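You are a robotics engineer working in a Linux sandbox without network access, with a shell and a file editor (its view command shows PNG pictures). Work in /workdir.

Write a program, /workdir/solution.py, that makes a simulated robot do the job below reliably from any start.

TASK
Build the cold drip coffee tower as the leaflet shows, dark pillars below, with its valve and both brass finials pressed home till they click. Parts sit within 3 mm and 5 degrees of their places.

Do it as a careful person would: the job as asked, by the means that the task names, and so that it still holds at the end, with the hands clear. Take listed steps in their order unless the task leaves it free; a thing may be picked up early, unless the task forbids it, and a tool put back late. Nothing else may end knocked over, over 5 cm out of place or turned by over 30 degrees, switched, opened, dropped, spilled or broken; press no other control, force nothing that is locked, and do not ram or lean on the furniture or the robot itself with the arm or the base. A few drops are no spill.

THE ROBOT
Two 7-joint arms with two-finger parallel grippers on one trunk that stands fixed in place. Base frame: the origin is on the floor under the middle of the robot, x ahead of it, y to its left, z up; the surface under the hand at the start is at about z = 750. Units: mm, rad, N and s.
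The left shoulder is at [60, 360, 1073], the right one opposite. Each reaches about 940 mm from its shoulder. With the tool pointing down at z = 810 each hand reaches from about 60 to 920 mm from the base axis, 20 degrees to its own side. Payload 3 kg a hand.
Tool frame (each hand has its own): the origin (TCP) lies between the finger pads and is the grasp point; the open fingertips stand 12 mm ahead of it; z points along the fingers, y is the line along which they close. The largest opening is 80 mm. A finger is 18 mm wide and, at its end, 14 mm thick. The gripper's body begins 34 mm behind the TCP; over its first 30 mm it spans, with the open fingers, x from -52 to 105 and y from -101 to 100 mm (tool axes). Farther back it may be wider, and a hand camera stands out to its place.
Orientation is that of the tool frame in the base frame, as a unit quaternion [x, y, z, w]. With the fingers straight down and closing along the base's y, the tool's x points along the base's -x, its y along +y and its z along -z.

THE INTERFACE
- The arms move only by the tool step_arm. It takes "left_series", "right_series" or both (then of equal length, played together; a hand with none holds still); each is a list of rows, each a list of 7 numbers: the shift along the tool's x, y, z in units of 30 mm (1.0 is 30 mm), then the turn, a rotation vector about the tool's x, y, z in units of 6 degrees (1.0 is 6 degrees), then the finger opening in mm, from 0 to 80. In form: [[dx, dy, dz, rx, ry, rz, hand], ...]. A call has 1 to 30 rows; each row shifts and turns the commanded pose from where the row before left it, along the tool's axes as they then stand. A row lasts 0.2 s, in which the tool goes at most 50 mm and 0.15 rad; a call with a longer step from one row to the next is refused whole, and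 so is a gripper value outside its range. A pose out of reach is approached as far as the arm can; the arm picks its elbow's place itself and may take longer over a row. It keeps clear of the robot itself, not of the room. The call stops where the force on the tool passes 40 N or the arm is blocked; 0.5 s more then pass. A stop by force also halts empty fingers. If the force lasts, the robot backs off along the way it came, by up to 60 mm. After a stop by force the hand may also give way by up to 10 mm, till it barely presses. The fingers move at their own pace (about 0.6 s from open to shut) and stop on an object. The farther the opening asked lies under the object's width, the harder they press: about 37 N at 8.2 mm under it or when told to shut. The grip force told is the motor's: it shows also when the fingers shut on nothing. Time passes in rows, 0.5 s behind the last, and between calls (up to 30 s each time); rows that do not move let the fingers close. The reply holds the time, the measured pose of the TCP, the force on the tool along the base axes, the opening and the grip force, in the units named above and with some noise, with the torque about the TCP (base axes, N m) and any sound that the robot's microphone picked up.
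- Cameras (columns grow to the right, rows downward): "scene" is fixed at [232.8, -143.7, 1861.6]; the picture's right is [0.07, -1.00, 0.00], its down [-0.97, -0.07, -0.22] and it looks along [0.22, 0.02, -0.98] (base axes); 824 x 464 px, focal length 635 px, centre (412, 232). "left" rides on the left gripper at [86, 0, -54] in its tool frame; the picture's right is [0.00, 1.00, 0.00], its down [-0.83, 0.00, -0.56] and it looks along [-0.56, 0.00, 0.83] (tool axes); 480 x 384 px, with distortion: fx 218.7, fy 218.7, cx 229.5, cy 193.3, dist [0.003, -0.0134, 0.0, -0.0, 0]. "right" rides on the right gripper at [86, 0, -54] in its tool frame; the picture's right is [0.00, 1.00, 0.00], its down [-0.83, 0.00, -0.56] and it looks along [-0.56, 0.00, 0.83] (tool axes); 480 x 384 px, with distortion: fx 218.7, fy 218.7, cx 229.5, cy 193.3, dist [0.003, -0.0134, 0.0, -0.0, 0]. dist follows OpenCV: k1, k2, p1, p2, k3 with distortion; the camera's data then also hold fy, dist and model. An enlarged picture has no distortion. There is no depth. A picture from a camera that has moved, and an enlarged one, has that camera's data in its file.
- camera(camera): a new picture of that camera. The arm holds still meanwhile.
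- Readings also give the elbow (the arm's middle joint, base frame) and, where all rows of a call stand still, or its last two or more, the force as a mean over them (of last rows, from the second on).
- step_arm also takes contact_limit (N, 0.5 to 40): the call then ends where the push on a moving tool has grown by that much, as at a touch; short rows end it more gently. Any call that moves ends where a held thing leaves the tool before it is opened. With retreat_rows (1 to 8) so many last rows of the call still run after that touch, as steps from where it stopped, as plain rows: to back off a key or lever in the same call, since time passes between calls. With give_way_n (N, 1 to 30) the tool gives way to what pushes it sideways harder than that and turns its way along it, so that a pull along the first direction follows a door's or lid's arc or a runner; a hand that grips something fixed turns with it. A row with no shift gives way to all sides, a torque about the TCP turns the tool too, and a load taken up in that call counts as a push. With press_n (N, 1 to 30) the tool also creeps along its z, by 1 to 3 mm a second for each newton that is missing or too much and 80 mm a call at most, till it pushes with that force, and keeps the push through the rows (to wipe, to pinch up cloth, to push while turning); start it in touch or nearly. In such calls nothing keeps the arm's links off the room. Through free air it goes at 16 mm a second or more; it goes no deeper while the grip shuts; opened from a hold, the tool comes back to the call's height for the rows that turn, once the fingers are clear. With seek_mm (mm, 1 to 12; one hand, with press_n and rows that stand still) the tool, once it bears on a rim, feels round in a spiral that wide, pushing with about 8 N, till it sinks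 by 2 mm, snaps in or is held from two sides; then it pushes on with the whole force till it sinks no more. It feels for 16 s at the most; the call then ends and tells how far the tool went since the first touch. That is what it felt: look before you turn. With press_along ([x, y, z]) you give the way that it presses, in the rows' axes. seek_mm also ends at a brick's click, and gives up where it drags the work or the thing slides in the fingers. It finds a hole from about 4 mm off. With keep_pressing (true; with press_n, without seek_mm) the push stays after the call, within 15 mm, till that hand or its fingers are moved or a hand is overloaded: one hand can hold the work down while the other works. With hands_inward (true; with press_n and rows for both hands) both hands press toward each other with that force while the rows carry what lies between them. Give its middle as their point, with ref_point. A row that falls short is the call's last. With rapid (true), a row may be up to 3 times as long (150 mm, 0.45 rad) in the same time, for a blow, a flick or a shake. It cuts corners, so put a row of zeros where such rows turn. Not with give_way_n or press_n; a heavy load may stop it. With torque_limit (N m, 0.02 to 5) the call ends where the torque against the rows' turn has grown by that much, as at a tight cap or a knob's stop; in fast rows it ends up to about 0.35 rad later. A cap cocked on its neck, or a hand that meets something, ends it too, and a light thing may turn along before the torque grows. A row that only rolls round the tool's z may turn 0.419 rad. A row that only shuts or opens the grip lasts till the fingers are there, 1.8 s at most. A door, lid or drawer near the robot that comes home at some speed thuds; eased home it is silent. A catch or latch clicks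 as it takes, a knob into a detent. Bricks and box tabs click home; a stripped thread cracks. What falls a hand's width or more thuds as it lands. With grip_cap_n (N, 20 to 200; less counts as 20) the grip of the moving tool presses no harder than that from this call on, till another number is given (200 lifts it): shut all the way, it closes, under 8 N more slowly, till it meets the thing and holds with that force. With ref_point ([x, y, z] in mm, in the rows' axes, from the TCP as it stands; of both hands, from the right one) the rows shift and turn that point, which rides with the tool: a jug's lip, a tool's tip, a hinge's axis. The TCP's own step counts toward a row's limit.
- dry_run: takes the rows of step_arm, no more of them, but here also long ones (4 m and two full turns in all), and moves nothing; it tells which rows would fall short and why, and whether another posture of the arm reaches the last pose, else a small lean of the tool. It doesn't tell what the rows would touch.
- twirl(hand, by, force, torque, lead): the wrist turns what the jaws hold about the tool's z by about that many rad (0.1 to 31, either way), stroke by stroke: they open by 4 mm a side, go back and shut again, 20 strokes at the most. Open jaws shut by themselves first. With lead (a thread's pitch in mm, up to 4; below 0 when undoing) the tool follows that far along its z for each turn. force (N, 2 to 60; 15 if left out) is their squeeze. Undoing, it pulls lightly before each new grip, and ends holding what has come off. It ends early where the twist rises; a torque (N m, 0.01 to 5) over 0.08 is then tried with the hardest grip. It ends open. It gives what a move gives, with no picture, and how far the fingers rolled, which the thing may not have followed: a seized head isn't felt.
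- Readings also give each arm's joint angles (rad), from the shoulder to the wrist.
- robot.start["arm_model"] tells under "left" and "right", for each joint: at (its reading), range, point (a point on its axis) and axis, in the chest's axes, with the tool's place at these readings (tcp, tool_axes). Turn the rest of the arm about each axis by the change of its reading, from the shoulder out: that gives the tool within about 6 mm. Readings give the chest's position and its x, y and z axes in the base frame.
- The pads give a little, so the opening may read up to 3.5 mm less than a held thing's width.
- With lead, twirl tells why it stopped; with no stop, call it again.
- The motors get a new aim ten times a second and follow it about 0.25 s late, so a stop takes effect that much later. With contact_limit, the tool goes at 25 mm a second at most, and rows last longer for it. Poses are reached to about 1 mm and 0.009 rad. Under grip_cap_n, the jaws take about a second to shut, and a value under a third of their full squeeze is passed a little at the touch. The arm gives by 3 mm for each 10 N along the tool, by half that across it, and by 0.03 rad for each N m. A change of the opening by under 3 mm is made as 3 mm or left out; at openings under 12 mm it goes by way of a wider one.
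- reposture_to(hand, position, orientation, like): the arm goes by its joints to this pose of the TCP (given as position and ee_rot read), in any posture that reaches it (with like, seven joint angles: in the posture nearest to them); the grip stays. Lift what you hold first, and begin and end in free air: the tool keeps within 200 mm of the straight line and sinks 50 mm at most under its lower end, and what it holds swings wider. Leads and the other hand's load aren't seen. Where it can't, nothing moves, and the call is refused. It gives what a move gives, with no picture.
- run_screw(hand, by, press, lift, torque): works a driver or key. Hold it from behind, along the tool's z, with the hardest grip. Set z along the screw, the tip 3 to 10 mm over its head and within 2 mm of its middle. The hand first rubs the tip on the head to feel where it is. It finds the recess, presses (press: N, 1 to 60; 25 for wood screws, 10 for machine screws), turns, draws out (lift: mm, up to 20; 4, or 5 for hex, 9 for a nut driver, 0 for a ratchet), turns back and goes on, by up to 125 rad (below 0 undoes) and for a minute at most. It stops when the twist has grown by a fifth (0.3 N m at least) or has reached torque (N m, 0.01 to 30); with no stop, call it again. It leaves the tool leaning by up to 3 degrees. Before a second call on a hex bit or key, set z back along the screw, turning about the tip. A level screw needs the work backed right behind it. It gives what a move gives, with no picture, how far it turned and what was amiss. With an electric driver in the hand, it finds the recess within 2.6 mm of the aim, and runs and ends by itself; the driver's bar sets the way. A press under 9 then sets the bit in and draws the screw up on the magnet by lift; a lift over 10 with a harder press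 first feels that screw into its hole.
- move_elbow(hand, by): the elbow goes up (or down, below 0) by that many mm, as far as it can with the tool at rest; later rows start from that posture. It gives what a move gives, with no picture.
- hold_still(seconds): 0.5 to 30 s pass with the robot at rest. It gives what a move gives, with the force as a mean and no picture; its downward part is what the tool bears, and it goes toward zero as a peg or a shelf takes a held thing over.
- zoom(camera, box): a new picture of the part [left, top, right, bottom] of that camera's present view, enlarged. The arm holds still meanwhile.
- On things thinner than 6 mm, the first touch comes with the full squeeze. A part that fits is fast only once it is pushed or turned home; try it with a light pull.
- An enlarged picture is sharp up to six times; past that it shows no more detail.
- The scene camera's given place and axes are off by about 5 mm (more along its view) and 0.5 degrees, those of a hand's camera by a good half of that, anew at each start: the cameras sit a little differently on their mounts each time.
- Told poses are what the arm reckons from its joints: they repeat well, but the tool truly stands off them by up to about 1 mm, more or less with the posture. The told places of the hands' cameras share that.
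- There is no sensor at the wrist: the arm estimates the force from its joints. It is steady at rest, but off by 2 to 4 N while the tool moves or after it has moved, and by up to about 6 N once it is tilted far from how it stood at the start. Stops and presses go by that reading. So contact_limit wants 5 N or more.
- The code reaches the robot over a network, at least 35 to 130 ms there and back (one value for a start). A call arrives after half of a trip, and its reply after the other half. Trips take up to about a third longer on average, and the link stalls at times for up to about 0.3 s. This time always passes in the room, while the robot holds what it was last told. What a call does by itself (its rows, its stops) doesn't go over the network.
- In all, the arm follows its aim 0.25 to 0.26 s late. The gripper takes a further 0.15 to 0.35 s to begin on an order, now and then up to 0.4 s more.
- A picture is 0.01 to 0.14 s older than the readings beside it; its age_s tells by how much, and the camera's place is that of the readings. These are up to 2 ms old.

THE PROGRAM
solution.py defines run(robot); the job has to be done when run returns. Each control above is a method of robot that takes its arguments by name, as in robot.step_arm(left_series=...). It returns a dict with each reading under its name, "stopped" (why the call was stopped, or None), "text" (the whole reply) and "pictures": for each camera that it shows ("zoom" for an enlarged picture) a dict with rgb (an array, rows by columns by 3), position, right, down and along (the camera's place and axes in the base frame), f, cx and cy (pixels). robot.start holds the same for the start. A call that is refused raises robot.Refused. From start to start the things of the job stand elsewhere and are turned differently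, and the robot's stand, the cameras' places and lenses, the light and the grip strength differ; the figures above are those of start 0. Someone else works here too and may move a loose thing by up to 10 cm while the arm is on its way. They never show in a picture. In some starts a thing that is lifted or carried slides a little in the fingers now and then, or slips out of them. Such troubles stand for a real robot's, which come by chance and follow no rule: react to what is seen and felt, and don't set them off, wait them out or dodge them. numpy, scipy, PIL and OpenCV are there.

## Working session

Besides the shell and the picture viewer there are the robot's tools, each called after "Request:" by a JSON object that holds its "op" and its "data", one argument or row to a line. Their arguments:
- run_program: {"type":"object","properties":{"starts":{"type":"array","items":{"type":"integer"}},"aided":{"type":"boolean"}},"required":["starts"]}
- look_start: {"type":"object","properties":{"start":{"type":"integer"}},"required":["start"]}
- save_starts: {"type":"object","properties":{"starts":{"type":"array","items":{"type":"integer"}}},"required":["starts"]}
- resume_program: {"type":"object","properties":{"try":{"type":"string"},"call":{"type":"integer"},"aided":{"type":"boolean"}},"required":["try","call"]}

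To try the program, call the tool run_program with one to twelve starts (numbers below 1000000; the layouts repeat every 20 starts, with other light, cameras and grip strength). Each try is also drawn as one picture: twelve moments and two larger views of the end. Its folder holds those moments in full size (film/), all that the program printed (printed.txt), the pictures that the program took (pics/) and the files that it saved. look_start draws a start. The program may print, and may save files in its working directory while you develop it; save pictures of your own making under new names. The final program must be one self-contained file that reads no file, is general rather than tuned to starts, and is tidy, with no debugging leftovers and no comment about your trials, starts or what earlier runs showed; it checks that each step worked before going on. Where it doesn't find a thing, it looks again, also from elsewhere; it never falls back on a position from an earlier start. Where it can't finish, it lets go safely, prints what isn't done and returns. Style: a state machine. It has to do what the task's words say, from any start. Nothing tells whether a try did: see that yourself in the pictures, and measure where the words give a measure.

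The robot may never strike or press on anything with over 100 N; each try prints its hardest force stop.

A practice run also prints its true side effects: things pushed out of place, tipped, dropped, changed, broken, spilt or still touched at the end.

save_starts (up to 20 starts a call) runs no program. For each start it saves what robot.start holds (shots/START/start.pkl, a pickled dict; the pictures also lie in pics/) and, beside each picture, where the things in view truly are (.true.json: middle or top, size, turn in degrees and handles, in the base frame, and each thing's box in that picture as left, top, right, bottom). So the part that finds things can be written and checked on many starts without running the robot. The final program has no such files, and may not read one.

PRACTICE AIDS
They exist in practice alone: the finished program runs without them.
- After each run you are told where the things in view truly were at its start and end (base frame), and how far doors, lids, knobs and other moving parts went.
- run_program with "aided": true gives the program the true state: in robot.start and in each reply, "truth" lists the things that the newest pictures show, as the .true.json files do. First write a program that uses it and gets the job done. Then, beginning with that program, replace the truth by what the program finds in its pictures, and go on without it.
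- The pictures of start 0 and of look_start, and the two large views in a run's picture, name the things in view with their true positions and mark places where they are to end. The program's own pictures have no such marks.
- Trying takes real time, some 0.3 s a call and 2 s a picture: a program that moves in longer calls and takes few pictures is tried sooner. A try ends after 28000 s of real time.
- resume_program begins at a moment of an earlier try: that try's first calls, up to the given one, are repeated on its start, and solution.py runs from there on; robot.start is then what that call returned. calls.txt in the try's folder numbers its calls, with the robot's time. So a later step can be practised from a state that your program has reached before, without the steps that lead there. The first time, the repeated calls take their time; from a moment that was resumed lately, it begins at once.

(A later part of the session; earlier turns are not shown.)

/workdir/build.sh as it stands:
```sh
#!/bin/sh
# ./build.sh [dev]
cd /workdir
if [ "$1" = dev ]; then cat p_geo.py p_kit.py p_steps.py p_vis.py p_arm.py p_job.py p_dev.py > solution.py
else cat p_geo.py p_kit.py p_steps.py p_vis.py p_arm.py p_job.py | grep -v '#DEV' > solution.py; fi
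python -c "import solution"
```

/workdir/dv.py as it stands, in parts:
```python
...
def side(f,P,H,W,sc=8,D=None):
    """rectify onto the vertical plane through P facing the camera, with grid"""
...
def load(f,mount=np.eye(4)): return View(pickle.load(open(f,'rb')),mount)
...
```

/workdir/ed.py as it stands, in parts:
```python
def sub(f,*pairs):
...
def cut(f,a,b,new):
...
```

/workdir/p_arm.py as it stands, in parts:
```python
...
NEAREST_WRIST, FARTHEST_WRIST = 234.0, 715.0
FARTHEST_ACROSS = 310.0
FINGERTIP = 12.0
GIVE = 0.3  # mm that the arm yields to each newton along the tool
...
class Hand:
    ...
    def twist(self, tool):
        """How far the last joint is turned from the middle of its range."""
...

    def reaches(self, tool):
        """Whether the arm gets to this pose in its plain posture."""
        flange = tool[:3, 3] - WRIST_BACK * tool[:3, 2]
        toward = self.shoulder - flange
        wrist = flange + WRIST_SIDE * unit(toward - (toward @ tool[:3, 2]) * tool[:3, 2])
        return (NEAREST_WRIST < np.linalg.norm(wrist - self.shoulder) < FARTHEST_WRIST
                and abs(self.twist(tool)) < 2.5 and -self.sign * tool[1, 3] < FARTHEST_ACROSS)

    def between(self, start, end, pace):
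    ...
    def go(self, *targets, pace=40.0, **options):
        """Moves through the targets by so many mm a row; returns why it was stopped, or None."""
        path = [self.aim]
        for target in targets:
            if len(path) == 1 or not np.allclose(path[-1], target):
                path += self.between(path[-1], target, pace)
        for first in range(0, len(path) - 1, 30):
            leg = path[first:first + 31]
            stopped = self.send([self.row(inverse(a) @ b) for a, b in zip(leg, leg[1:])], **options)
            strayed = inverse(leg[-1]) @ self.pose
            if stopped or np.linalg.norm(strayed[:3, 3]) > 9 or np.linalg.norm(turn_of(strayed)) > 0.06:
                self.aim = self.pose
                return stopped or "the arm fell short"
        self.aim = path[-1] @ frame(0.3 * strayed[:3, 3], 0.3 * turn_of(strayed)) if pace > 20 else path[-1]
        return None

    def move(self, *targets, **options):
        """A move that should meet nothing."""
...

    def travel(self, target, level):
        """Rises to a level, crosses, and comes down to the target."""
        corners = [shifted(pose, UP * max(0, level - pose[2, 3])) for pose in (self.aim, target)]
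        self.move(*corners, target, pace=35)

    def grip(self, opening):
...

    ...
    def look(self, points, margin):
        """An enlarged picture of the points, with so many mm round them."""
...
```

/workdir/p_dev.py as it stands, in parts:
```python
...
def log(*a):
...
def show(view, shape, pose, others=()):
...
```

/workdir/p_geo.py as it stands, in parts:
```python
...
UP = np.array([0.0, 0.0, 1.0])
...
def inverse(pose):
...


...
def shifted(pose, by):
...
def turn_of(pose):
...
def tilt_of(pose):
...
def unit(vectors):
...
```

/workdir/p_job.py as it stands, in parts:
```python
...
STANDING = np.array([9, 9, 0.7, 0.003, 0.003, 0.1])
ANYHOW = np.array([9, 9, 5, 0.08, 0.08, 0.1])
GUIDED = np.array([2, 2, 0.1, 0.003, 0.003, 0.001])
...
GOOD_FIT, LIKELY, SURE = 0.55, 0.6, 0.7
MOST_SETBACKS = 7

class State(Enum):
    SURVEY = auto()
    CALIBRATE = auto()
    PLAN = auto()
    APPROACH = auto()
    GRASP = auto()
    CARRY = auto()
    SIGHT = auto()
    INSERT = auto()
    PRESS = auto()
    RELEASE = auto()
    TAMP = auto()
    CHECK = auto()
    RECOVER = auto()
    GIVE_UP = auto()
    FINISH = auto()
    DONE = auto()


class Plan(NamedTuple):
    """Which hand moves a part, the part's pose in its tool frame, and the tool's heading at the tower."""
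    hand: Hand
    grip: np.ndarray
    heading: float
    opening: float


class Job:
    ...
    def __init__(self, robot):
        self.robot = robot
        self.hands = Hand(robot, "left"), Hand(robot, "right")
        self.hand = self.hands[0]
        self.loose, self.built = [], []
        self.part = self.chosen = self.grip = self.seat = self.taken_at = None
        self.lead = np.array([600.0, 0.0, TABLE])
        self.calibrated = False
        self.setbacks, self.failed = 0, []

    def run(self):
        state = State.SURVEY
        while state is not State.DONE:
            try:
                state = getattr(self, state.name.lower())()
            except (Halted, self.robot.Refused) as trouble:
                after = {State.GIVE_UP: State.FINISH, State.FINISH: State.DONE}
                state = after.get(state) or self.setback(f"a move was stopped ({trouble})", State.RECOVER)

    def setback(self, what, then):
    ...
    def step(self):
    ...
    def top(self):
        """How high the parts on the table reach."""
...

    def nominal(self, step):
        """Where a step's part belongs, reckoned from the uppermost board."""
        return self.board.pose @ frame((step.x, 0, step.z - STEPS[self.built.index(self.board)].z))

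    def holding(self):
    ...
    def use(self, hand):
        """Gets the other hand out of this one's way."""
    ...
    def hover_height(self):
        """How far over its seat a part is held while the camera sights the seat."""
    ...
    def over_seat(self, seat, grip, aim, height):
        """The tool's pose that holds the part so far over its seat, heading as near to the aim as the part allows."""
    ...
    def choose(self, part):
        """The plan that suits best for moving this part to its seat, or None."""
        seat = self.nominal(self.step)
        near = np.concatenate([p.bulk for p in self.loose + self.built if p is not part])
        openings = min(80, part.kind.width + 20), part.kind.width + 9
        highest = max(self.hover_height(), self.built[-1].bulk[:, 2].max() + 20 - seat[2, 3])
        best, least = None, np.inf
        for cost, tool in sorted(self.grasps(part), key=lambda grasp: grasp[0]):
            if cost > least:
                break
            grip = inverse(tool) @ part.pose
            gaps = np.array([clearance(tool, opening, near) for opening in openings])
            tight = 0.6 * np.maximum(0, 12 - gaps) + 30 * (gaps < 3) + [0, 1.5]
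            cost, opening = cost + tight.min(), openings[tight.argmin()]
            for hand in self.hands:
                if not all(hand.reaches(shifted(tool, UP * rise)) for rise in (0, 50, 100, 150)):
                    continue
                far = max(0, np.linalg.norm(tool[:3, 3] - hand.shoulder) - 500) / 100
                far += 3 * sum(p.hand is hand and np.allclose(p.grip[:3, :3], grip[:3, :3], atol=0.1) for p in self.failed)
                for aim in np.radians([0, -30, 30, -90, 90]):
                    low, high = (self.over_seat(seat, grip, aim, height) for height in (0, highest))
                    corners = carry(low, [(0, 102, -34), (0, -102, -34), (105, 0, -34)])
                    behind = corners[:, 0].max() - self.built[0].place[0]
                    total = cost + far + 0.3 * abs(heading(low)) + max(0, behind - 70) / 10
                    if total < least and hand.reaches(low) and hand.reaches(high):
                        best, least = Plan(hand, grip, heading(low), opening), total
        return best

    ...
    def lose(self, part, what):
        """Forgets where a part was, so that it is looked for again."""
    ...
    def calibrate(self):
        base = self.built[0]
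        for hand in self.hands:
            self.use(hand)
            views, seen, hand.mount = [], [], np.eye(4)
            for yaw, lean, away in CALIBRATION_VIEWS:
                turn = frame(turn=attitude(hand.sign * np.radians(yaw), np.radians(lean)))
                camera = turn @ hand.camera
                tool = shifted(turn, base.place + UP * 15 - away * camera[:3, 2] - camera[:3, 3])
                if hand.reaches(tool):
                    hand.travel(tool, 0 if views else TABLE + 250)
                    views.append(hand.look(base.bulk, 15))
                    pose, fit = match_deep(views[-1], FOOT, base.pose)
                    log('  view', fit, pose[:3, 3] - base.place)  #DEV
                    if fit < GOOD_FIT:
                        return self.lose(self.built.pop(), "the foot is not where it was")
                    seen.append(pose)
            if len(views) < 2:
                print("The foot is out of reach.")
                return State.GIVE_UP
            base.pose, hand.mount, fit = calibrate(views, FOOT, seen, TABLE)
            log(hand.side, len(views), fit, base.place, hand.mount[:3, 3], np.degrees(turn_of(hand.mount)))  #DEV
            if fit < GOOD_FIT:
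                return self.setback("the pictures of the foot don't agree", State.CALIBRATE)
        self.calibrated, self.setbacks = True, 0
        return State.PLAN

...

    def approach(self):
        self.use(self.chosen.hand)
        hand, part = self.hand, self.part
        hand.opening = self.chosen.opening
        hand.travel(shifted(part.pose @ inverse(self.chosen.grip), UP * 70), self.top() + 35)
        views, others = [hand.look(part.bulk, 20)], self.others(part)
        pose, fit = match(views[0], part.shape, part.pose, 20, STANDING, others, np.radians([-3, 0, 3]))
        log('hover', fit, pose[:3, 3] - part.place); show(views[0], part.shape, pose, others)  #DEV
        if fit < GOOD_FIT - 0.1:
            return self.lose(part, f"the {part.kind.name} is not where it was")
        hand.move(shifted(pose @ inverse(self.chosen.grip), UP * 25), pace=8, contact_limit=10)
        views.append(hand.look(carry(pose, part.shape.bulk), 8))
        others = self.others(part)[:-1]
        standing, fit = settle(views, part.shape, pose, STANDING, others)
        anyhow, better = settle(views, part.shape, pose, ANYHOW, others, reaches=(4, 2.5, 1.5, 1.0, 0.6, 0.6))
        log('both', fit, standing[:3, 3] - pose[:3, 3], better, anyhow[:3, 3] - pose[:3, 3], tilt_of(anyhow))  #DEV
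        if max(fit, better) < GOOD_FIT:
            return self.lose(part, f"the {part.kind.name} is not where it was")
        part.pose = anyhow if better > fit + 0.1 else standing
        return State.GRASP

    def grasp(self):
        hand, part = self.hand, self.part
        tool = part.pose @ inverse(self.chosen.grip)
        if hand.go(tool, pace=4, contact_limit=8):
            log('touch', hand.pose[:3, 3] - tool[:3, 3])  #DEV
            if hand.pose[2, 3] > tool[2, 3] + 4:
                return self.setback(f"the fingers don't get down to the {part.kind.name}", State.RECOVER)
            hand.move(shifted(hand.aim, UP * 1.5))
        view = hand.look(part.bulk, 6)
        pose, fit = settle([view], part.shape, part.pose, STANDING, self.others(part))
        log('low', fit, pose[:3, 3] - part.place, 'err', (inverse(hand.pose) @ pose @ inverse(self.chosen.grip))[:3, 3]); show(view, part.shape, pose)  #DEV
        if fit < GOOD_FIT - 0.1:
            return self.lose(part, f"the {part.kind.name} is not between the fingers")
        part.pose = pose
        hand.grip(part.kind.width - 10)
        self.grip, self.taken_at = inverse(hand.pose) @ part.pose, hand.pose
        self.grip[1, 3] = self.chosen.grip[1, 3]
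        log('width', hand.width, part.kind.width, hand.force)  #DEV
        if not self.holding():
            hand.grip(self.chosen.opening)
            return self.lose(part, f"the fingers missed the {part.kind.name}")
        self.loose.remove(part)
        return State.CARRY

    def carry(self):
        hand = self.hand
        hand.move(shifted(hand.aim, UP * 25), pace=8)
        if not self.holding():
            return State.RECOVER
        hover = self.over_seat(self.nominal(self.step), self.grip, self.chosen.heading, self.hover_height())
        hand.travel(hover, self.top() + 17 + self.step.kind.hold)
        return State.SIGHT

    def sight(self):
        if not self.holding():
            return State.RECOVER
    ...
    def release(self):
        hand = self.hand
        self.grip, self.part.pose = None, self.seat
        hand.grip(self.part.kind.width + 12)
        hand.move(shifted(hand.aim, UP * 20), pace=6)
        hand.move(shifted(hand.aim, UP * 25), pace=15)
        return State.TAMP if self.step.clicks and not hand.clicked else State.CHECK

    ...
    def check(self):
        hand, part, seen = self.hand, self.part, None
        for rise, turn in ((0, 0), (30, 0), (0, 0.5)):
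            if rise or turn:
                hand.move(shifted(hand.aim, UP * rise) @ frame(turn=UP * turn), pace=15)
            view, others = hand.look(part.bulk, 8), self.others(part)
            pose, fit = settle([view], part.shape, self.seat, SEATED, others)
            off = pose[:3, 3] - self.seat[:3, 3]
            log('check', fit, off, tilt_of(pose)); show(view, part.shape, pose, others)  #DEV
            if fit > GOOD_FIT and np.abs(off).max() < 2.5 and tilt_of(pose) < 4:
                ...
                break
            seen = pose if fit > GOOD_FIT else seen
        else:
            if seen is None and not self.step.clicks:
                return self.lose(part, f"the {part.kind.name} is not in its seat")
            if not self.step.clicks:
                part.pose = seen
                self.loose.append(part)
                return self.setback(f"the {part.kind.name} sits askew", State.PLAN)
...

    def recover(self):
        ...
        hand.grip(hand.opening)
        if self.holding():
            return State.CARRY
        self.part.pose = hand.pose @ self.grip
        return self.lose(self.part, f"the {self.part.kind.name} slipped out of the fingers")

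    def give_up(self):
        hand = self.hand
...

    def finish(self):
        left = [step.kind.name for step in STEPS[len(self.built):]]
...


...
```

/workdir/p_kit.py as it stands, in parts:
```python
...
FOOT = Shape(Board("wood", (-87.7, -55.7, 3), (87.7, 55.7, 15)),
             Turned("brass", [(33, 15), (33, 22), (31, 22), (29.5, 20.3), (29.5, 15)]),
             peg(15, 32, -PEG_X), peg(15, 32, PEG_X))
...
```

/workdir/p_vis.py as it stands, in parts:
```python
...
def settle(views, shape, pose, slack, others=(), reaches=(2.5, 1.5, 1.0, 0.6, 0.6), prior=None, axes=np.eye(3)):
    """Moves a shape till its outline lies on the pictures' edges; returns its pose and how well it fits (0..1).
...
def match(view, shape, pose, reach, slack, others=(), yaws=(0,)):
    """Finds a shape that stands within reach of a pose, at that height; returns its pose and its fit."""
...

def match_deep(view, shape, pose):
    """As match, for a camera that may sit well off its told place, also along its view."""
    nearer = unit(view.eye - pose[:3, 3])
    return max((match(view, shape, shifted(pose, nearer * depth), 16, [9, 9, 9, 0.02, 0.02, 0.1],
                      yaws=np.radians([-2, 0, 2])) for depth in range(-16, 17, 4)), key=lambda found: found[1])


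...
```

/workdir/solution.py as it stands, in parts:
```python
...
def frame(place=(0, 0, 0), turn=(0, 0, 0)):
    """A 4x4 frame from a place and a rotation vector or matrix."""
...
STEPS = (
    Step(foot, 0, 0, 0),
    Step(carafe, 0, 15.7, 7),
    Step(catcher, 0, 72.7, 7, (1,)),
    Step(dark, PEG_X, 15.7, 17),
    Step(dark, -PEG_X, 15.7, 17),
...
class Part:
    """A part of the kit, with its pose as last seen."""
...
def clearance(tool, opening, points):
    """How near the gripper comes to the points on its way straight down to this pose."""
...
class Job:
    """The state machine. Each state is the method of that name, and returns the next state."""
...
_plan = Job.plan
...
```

View /workdir/runs/022_start48/film.png

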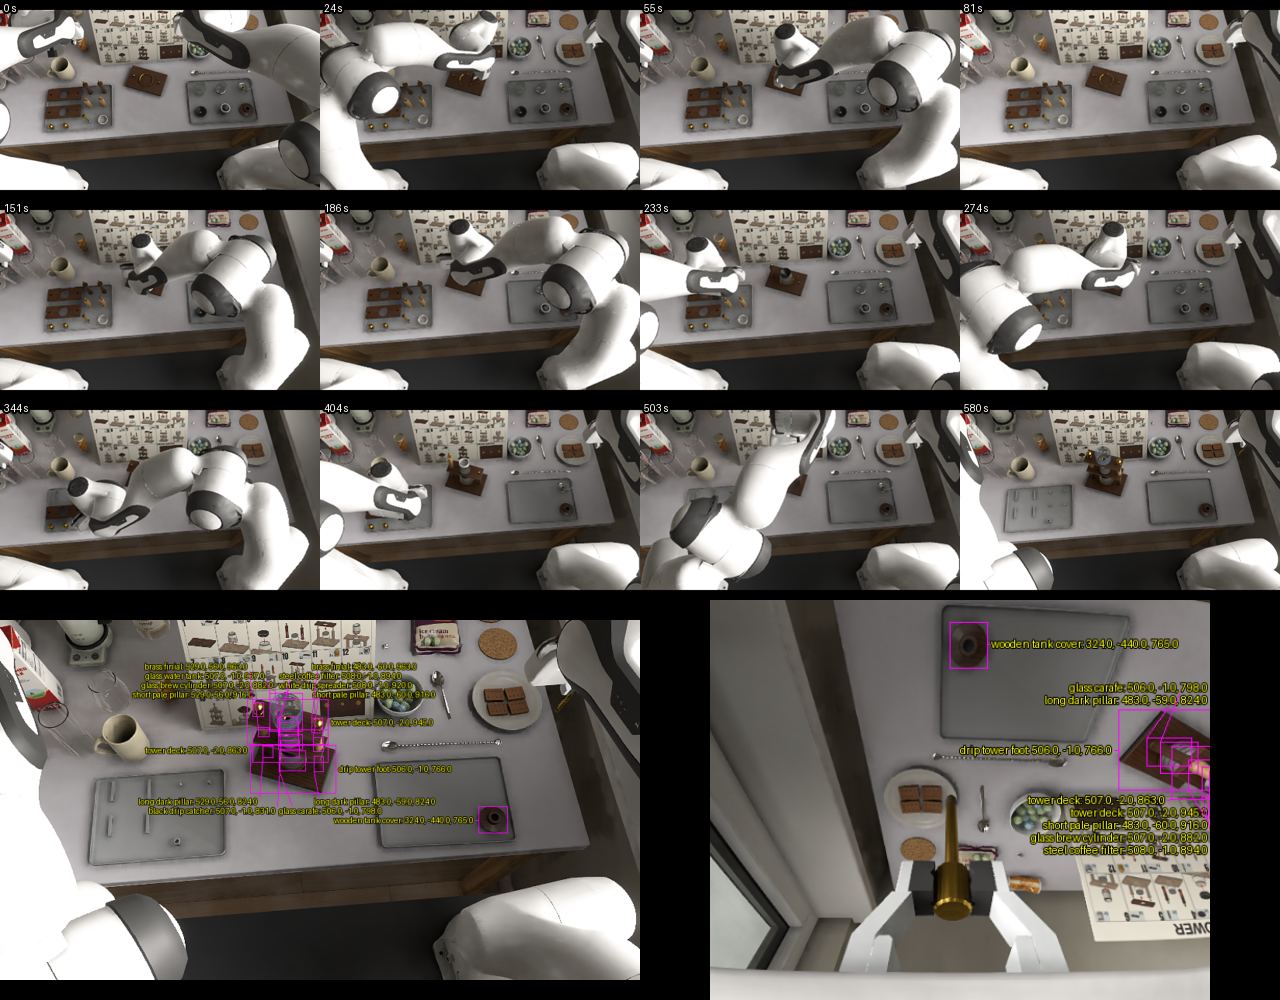

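```bash
cd /workdir; cat ed.py
python - <<'E'
from ed import *
sub('p_arm.py',
'''FARTHEST_ACROSS = 310.0
''','''FARTHEST_ACROSS, OTHER_ARM_LEVEL = 310.0, 960.0
''',
'''        """Whether the arm gets to this pose in its plain posture."""
''','''        """Whether the arm gets to this pose in its plain posture, and clear of the other arm at its rest."""
''',
'''        return (NEAREST_WRIST < np.linalg.norm(wrist - self.shoulder) < FARTHEST_WRIST
                and abs(self.twist(tool)) < 2.5 and -self.sign * tool[1, 3] < FARTHEST_ACROSS)
''','''        across = -self.sign * tool[1, 3] + np.clip(tool[2, 3] - OTHER_ARM_LEVEL, 0, 100)
        return (NEAREST_WRIST < np.linalg.norm(wrist - self.shoulder) < FARTHEST_WRIST
                and abs(self.twist(tool)) < 2.5 and across < FARTHEST_ACROSS)
''',
'''        corners = [shifted(pose, UP * max(0, level - pose[2, 3])) for pose in (self.aim, target)]
        self.move(*corners, target, pace=35)
''','''        way = inverse(self.aim) @ target
        if np.linalg.norm((target - self.aim)[:2, 3]) < 10 and np.linalg.norm(turn_of(way)) < 0.2:
            level = max(self.aim[2, 3], target[2, 3])
        corners = [shifted(pose, UP * max(0, level - pose[2, 3])) for pose in (self.aim, target)]
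        self.move(*corners, target, pace=35)
''',
'''                self.aim = self.pose
                return stopped or''','''                log('   STRAYED', strayed[:3, 3], turn_of(strayed), self.force, self.pose[:3, 3]) if not stopped else 0  #DEV
                self.aim = self.pose
                return stopped or''')
sub('p_vis.py',
'''def match_deep(view, shape, pose):
    """As match, for a camera that may sit well off its told place, also along its view."""
    nearer = unit(view.eye - pose[:3, 3])
    return max((match(view, shape, shifted(pose, nearer * depth), 16, [9, 9, 9, 0.02, 0.02, 0.1],
                      yaws=np.radians([-2, 0, 2])) for depth in range(-16, 17, 4)), key=lambda found: found[1])
''','''def match_deep(view, shape, pose, slack, others=()):
    """As match, for a shape that may also be nearer to the camera or farther from it."""
    nearer = unit(view.eye - pose[:3, 3])
    return max((match(view, shape, shifted(pose, nearer * depth), 16, slack, others, np.radians([-2, 0, 2]))
                for depth in range(-16, 17, 4)), key=lambda found: found[1])
''')
sub('p_job.py',
'''ANYHOW = np''','''LEVEL = np.array([9, 9, 9, 0.02, 0.02, 0.1])
ANYHOW = np''',
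'match_deep(views[-1], FOOT, base.pose)','match_deep(views[-1], FOOT, base.pose, LEVEL)',
'''    RECOVER = auto()
''','''    RECOVER = auto()
    PUT_BACK = auto()
''',
'''class Plan(NamedTuple):''','''# Where the job goes on when a move of a state is stopped, unless that is RECOVER.
AFTER_HALT = {State.RELEASE: State.RELEASE, State.TAMP: State.CHECK, State.CHECK: State.CHECK}


class Plan(NamedTuple):''',
'''self.part = self.chosen = self.grip = self.seat = self.taken_at = None''','''self.part = self.chosen = self.grip = self.seat = self.home = None''',
'''        self.setbacks, self.failed = 0, []

    def run''','''        self.setbacks, self.carries, self.failed = 0, 0, []

    def run''',
'''                after = {State.GIVE_UP: State.FINISH, State.FINISH: State.DONE}
                state = after.get(state) or self.setback(f"a move was stopped ({trouble})", State.RECOVER)
''','''                ending = {State.GIVE_UP: State.FINISH, State.FINISH: State.DONE}.get(state)
                state = ending or self.setback(f"a move was stopped ({trouble})", AFTER_HALT.get(state, State.RECOVER))
''',
'''    def nominal(self, step):''','''    def carrying_level(self):
        return self.top() + 17 + self.step.kind.hold

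    def nominal(self, step):''',
'''        best, least = None, np.inf
''','''        level = self.carrying_level()
        best, least = None, np.inf
''',
'''for rise in (0, 50, 100, 150)):''','''for rise in np.linspace(0, level - tool[2, 3], 5)):''',
'''        self.grip, self.taken_at = inverse(hand.pose) @ part.pose, hand.pose
''','''        self.grip, self.home, self.carries = inverse(hand.pose) @ part.pose, part.pose, 0
''',
'''            return State.RECOVER
        hover = self.over_seat(self.nominal(self.step), self.grip, self.chosen.heading, self.hover_height())
        hand.travel(hover, self.top() + 17 + self.step.kind.hold)
''','''            return State.RECOVER
        self.carries += 1
        if self.carries > 2:
            return State.PUT_BACK
        hover = self.over_seat(self.nominal(self.step), self.grip, self.chosen.heading, self.hover_height())
        hand.travel(hover, self.carrying_level())
''',
'''        hand.grip(self.part.kind.width + 12)
''','''        hand.grip(self.part.kind.width + 12)
        hand.aim = hand.pose
''',
'''            if seen is None and not self.step.clicks:
                return self.lose(part, f"the {part.kind.name} is not in its seat")
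            if not self.step.clicks:
                part.pose = seen
''','''            if not (self.step.clicks and hand.clicked):
                if seen is None:
                    return self.lose(part, f"the {part.kind.name} is not in its seat")
                part.pose = seen
''',
'''        if self.holding():
            return State.CARRY
''','''        if self.holding():
            self.carries += 1
            return State.CARRY if self.carries <= 3 else State.PUT_BACK
''')
cut('p_job.py','    def approach(self):','    def grasp(self):','''    def approach(self):
        self.use(self.chosen.hand)
        hand, part = self.hand, self.part
        hand.opening = self.chosen.opening
        hand.travel(shifted(part.pose @ inverse(self.chosen.grip), UP * 70), self.top() + 35)
        views, others = [hand.look(part.bulk, 20)], self.others(part)
        standing, fit = match(views[0], part.shape, part.pose, 20, STANDING, others, np.radians([-3, 0, 3]))
        anyhow, better = match_deep(views[0], part.shape, standing, ANYHOW, others) if fit < SURE else (standing, fit)
        log('hover', fit, standing[:3, 3] - part.place, better, anyhow[:3, 3] - part.place, tilt_of(anyhow)); show(views[0], part.shape, anyhow, others)  #DEV
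        if fit < GOOD_FIT and better < LIKELY:
            return self.lose(part, f"the {part.kind.name} is not where it was")
        pose = anyhow if better > fit + 0.15 else standing
        hand.move(shifted(pose @ inverse(self.chosen.grip), UP * 25), pace=8, contact_limit=10)
        views.append(hand.look(carry(pose, part.shape.bulk), 8))
        others = self.others(part)[:-1]
        standing, fit = settle(views, part.shape, standing, STANDING, others)
        anyhow, better = settle(views, part.shape, pose, ANYHOW, others, reaches=(4, 2.5, 1.5, 1.0, 0.6, 0.6))
        log('both', fit, standing[:3, 3] - pose[:3, 3], better, anyhow[:3, 3] - pose[:3, 3], tilt_of(anyhow))  #DEV
        if max(fit, better) < GOOD_FIT:
            return self.lose(part, f"the {part.kind.name} is not where it was")
        part.pose = anyhow if better > fit + 0.1 else standing
        return State.GRASP

''')
cut('p_job.py','    def give_up(self):','    def finish(self):','''    def put_back(self):
        """Sets the held part down where it was taken, so that it can be taken in another way."""
        hand, part = self.hand, self.part
        tool = self.home @ inverse(self.grip)
        hand.travel(shifted(tool, UP * 30), self.carrying_level())
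        hand.go(shifted(tool, -UP), pace=2, contact_limit=7)
        part.pose, self.grip = self.home, None
        self.loose.append(part)
        self.failed.append(self.chosen)
        hand.grip(self.chosen.opening)
        hand.move(shifted(hand.aim, UP * 45), pace=8)
        return State.PLAN

    def give_up(self):
        if self.holding():
            self.put_back()
        return State.FINISH

''')
E
grep -n "carries" p_job.py; grep -h "snap" -A1 runs/02[0-2]_*/log.txt | grep pressed | awk '{print $3}' | sort | uniq -c
```

```text
def sub(f,*pairs):
    s=open(f).read()
    for a,b in zip(pairs[::2],pairs[1::2]):
        assert s.count(a)==1,(f,a,s.count(a))
        s=s.replace(a,b)
    open(f,'w').write(s)
def cut(f,a,b,new):
    s=open(f).read(); i=s.index(a); j=s.index(b,i) if b else len(s)
    open(f,'w').write(s[:i]+new+s[j:])
65:        self.setbacks, self.carries, self.failed = 0, 0, []
388:        self.grip, self.home, self.carries = inverse(hand.pose) @ part.pose, part.pose, 0
402:        self.carries += 1
403:        if self.carries > 2:
516:            self.carries += 1
517:            return State.CARRY if self.carries <= 3 else State.PUT_BACK
     11 16
     12 22
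      9 30
      6 [
```

```bash
cd /workdir; python - <<'E'
from ed import *
sub('p_job.py','''            self.carries += 1
            return State.CARRY if self.carries <= 3 else State.PUT_BACK
''','''            return State.CARRY
''',
'''        hand.move(shifted(hand.aim, UP * 25), pace=8)
        if not self.holding():
            return State.RECOVER
        self.carries += 1
        if self.carries > 2:
            return State.PUT_BACK
''','''        self.carries += 1
        if self.carries > MOST_CARRIES:
            return State.PUT_BACK
        hand.move(shifted(hand.aim, UP * 25), pace=8)
        if not self.holding():
            return State.RECOVER
''','MOST_SETBACKS = 7','MOST_SETBACKS, MOST_CARRIES = 9, 2',
'''        tool = self.home @ inverse(self.grip)
''','''        tool = self.home @ inverse(self.grip)
        hand.go(shifted(hand.aim, UP * 25), pace=8)
''')
E
./build.sh dev; for r in runs/02[0-2]_*; do echo $r $(grep -h "pressed.*True" $r/log.txt | awk '{print $3}') ; done; cat t9.py | head -40; cat tab.py; ls shots
```

```text
runs/020_start0
runs/020_start3
runs/021_start21 22 22 16
runs/021_start22 16 16 16
runs/021_start28 30 30 30
runs/021_start32
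runs/021_start35
runs/021_start37 22 22 16
runs/022_start44 22 16
runs/022_start46 16 22 30
runs/022_start48 16 16
runs/022_start49 30 22 30
runs/022_start51 16 22 22
runs/022_start52 30
runs/022_start55 30 22 22
runs/022_start57 30 16 22
from t7 import truth,NAMES
from dv import *
import time
exec(open('p_steps.py').read())
def cells(spot,reach,cell,level): return [c for c in grid(reach,cell)+[*spot[:2],level] if 250<c[0]<800]
for r in sys.argv[1:]:
    T=truth(r); res={}
    for h in ('left','right'):
        v=load(f'{r}/pan_{h}.pkl'); sg=1 if h=='left' else -1
        mid=np.array([500,sg*270,750.]); g=v.grain(mid)
        maps={False:edge_maps(v,1.5/g),True:edge_maps(v,3.5/g)}
        for k in {s.kind for s in STEPS}:
            b=k in BOARDS; cell=160 if b else 80
            for m,q in scan(v,k.shape,cells(mid,330,cell,750+k.rest),cell,np.radians(np.arange(0,180,5)) if b else [0],maps[b]):
                ok=min([np.linalg.norm((t.place-q[:3,3])[:2]) for t in T if t.kind.name==k.name] or [99])
                near=min(T,key=lambda t:np.linalg.norm((t.place-q[:3,3])[:2]))
                res.setdefault(k.name,[]).append((m,ok,near.kind.name[-5:] if np.linalg.norm((near.place-q[:3,3])[:2])<40 else '-'))
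    out=r[-8:]+' '
    for n,L in sorted(res.items()):
        cnt=sum(s.kind.name==n for s in STEPS)
        good=sorted([m for m,e,w in L if e<10],reverse=True)+[0,0]; bad=max([l for l in L if l[1]>=10] or [(0,0,'')])
        out+=f'{n.split()[0][:4] if "pil" in n else n.split()[-1][:4]} {good[cnt-1]*100:.0f}/{bad[0]*100:.0f}{"["+bad[2]+"]" if bad[0]>.6 else ""}  '
    print(out,flush=True)
import json,pickle,numpy as np
for s in range(20):
    d=pickle.load(open(f'shots/{s}/start.pkl','rb'))
    T=json.load(open(f'shots/{s}/pics/000_scene.true.json'))['things']
    print(s,d['left_position'],d['right_position'],d['chest position'],[round(float(d['pictures'][c]['f'])) for c in ('scene','left','right')], len(T))
    print('   ',' '.join('%s(%d,%d,%d|%d)'%(t['name'].split()[-1][:4],*t['centre'],t['yaw']) for t in T))
    if s<3: print([ (t['name'],t['size']) for t in T])
0
1
10
11
12
13
14
15
16
17
18
19
2
3
4
5
6
7
8
9
```

```bash
cd /workdir; cat > t10.py <<'E'
# offline planner check on all layouts
import json,pickle,sys,numpy as np
from multiprocessing import Pool
import solution as S
from solution import *
K={'foot':foot,'deck':deck,'dark pillar':dark,'pale pillar':pale,'spreader':spreader,'carafe':carafe,'catcher':catcher,'cylinder':cylinder,'filter':sieve,'water tank':tank,'cover':cover,'finial':finial}
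class R: pass
def job_for(s):
    r=R(); r.start=pickle.load(open(f'shots/{s}/start.pkl','rb')); r.Refused=Exception
    j=Job(r)
    import glob
    T={}
    for f in glob.glob(f'shots/{s}/pics/000_*.true.json'):
        for t in json.load(open(f))['things']: T[(t['name'],tuple(np.round(t['centre'])))]=t
    for t in T.values():
        ks=[k for n,k in K.items() if n in t['name']]
        if not ks: continue
        k=ks[0]; p=Part(k,frame((*t['centre'][:2],750+k.rest),UP*np.radians(t['yaw'])))
        (j.built if k is foot else j.loose).append(p)
        if k is spreader: j.loose.append(Part(valve,p.pose@frame((-62,1,0))))
    return j
def one(s):
    j=job_for(s); out=f'{s:2d} n={len(j.loose)} '
    while len(j.built)<len(STEPS):
        st=j.step
        if not any(p.kind is st.kind for p in j.loose): out+=f'[no {st.kind.name}] '; j.built.append(Part(st.kind,j.nominal(st))); continue
        r=S._plan(j)
        if r is not State.APPROACH: out+=f'!!{st.kind.name} '; j.part=[p for p in j.loose if p.kind is st.kind][0]
        else:
            c=j.chosen; tool=j.part.pose@inverse(c.grip); lean=180-tilt_of(c.grip)
            near=np.concatenate([p.bulk for p in j.loose+j.built if p is not j.part]); g=clearance(tool,c.opening,near)
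            cross=-c.hand.sign*tool[1,3]
            if lean>1 or g<6 or cross>100: out+=f'{st.kind.name.split()[-1][:4]}:{c.hand.side[0]}'+(f' l{lean:.0f}' if lean>1 else '')+(f' g{g:.0f}' if g<6 else '')+(f' x{cross:.0f}' if cross>100 else '')+', '
        seat=j.nominal(st); j.loose.remove(j.part); j.part.pose=seat; j.built.append(j.part)
    return out
if __name__=='__main__':
    for o in Pool(4).imap(one,range(20)): print(o)
E
nproc; time python t10.py
```

```text
2
 0 n=16 
 1 n=16 catc:l x289, filt:r l15, fini:l l15, fini:l l20, cove:r l10, 
 2 n=16 
 3 n=16 catc:r l10, filt:r l15, fini:l l20, fini:l l25, valv:r x189, cove:r l15, 
 4 n=16 catc:r l10, filt:r l15, fini:l l20, fini:l l25, valv:r x169, cove:r l10, 
 5 n=16 
 6 n=16 
 7 n=16 
 8 n=16 catc:r l10, filt:r l15, spre:r x202, fini:l l20, fini:l l20, valv:l l10, cove:r l15, 
 9 n=16 
10 n=16 
11 n=16 spre:r x302, fini:l l15, fini:l l10, valv:l l15, cove:r l15, 
12 n=16 pill:r x142, fini:l l10, valv:l l10, 
13 n=16 fini:l l10, fini:l l10, 
14 n=16 
15 n=16 filt:l x226, spre:r x259, fini:l l25, fini:l l15, valv:l l20, cove:r l15, 
16 n=16 fini:l l10, fini:l l10, valv:l l10, 
17 n=16 filt:l x239, spre:r x252, fini:l l20, fini:l l15, valv:l l15, cove:r l20, 
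18 n=16 
19 n=16 catc:r l10, filt:r l15, fini:l l15, fini:l l20, cove:r l10, 
real	0m8.335s
user	0m14.094s
sys	0m1.944s
```

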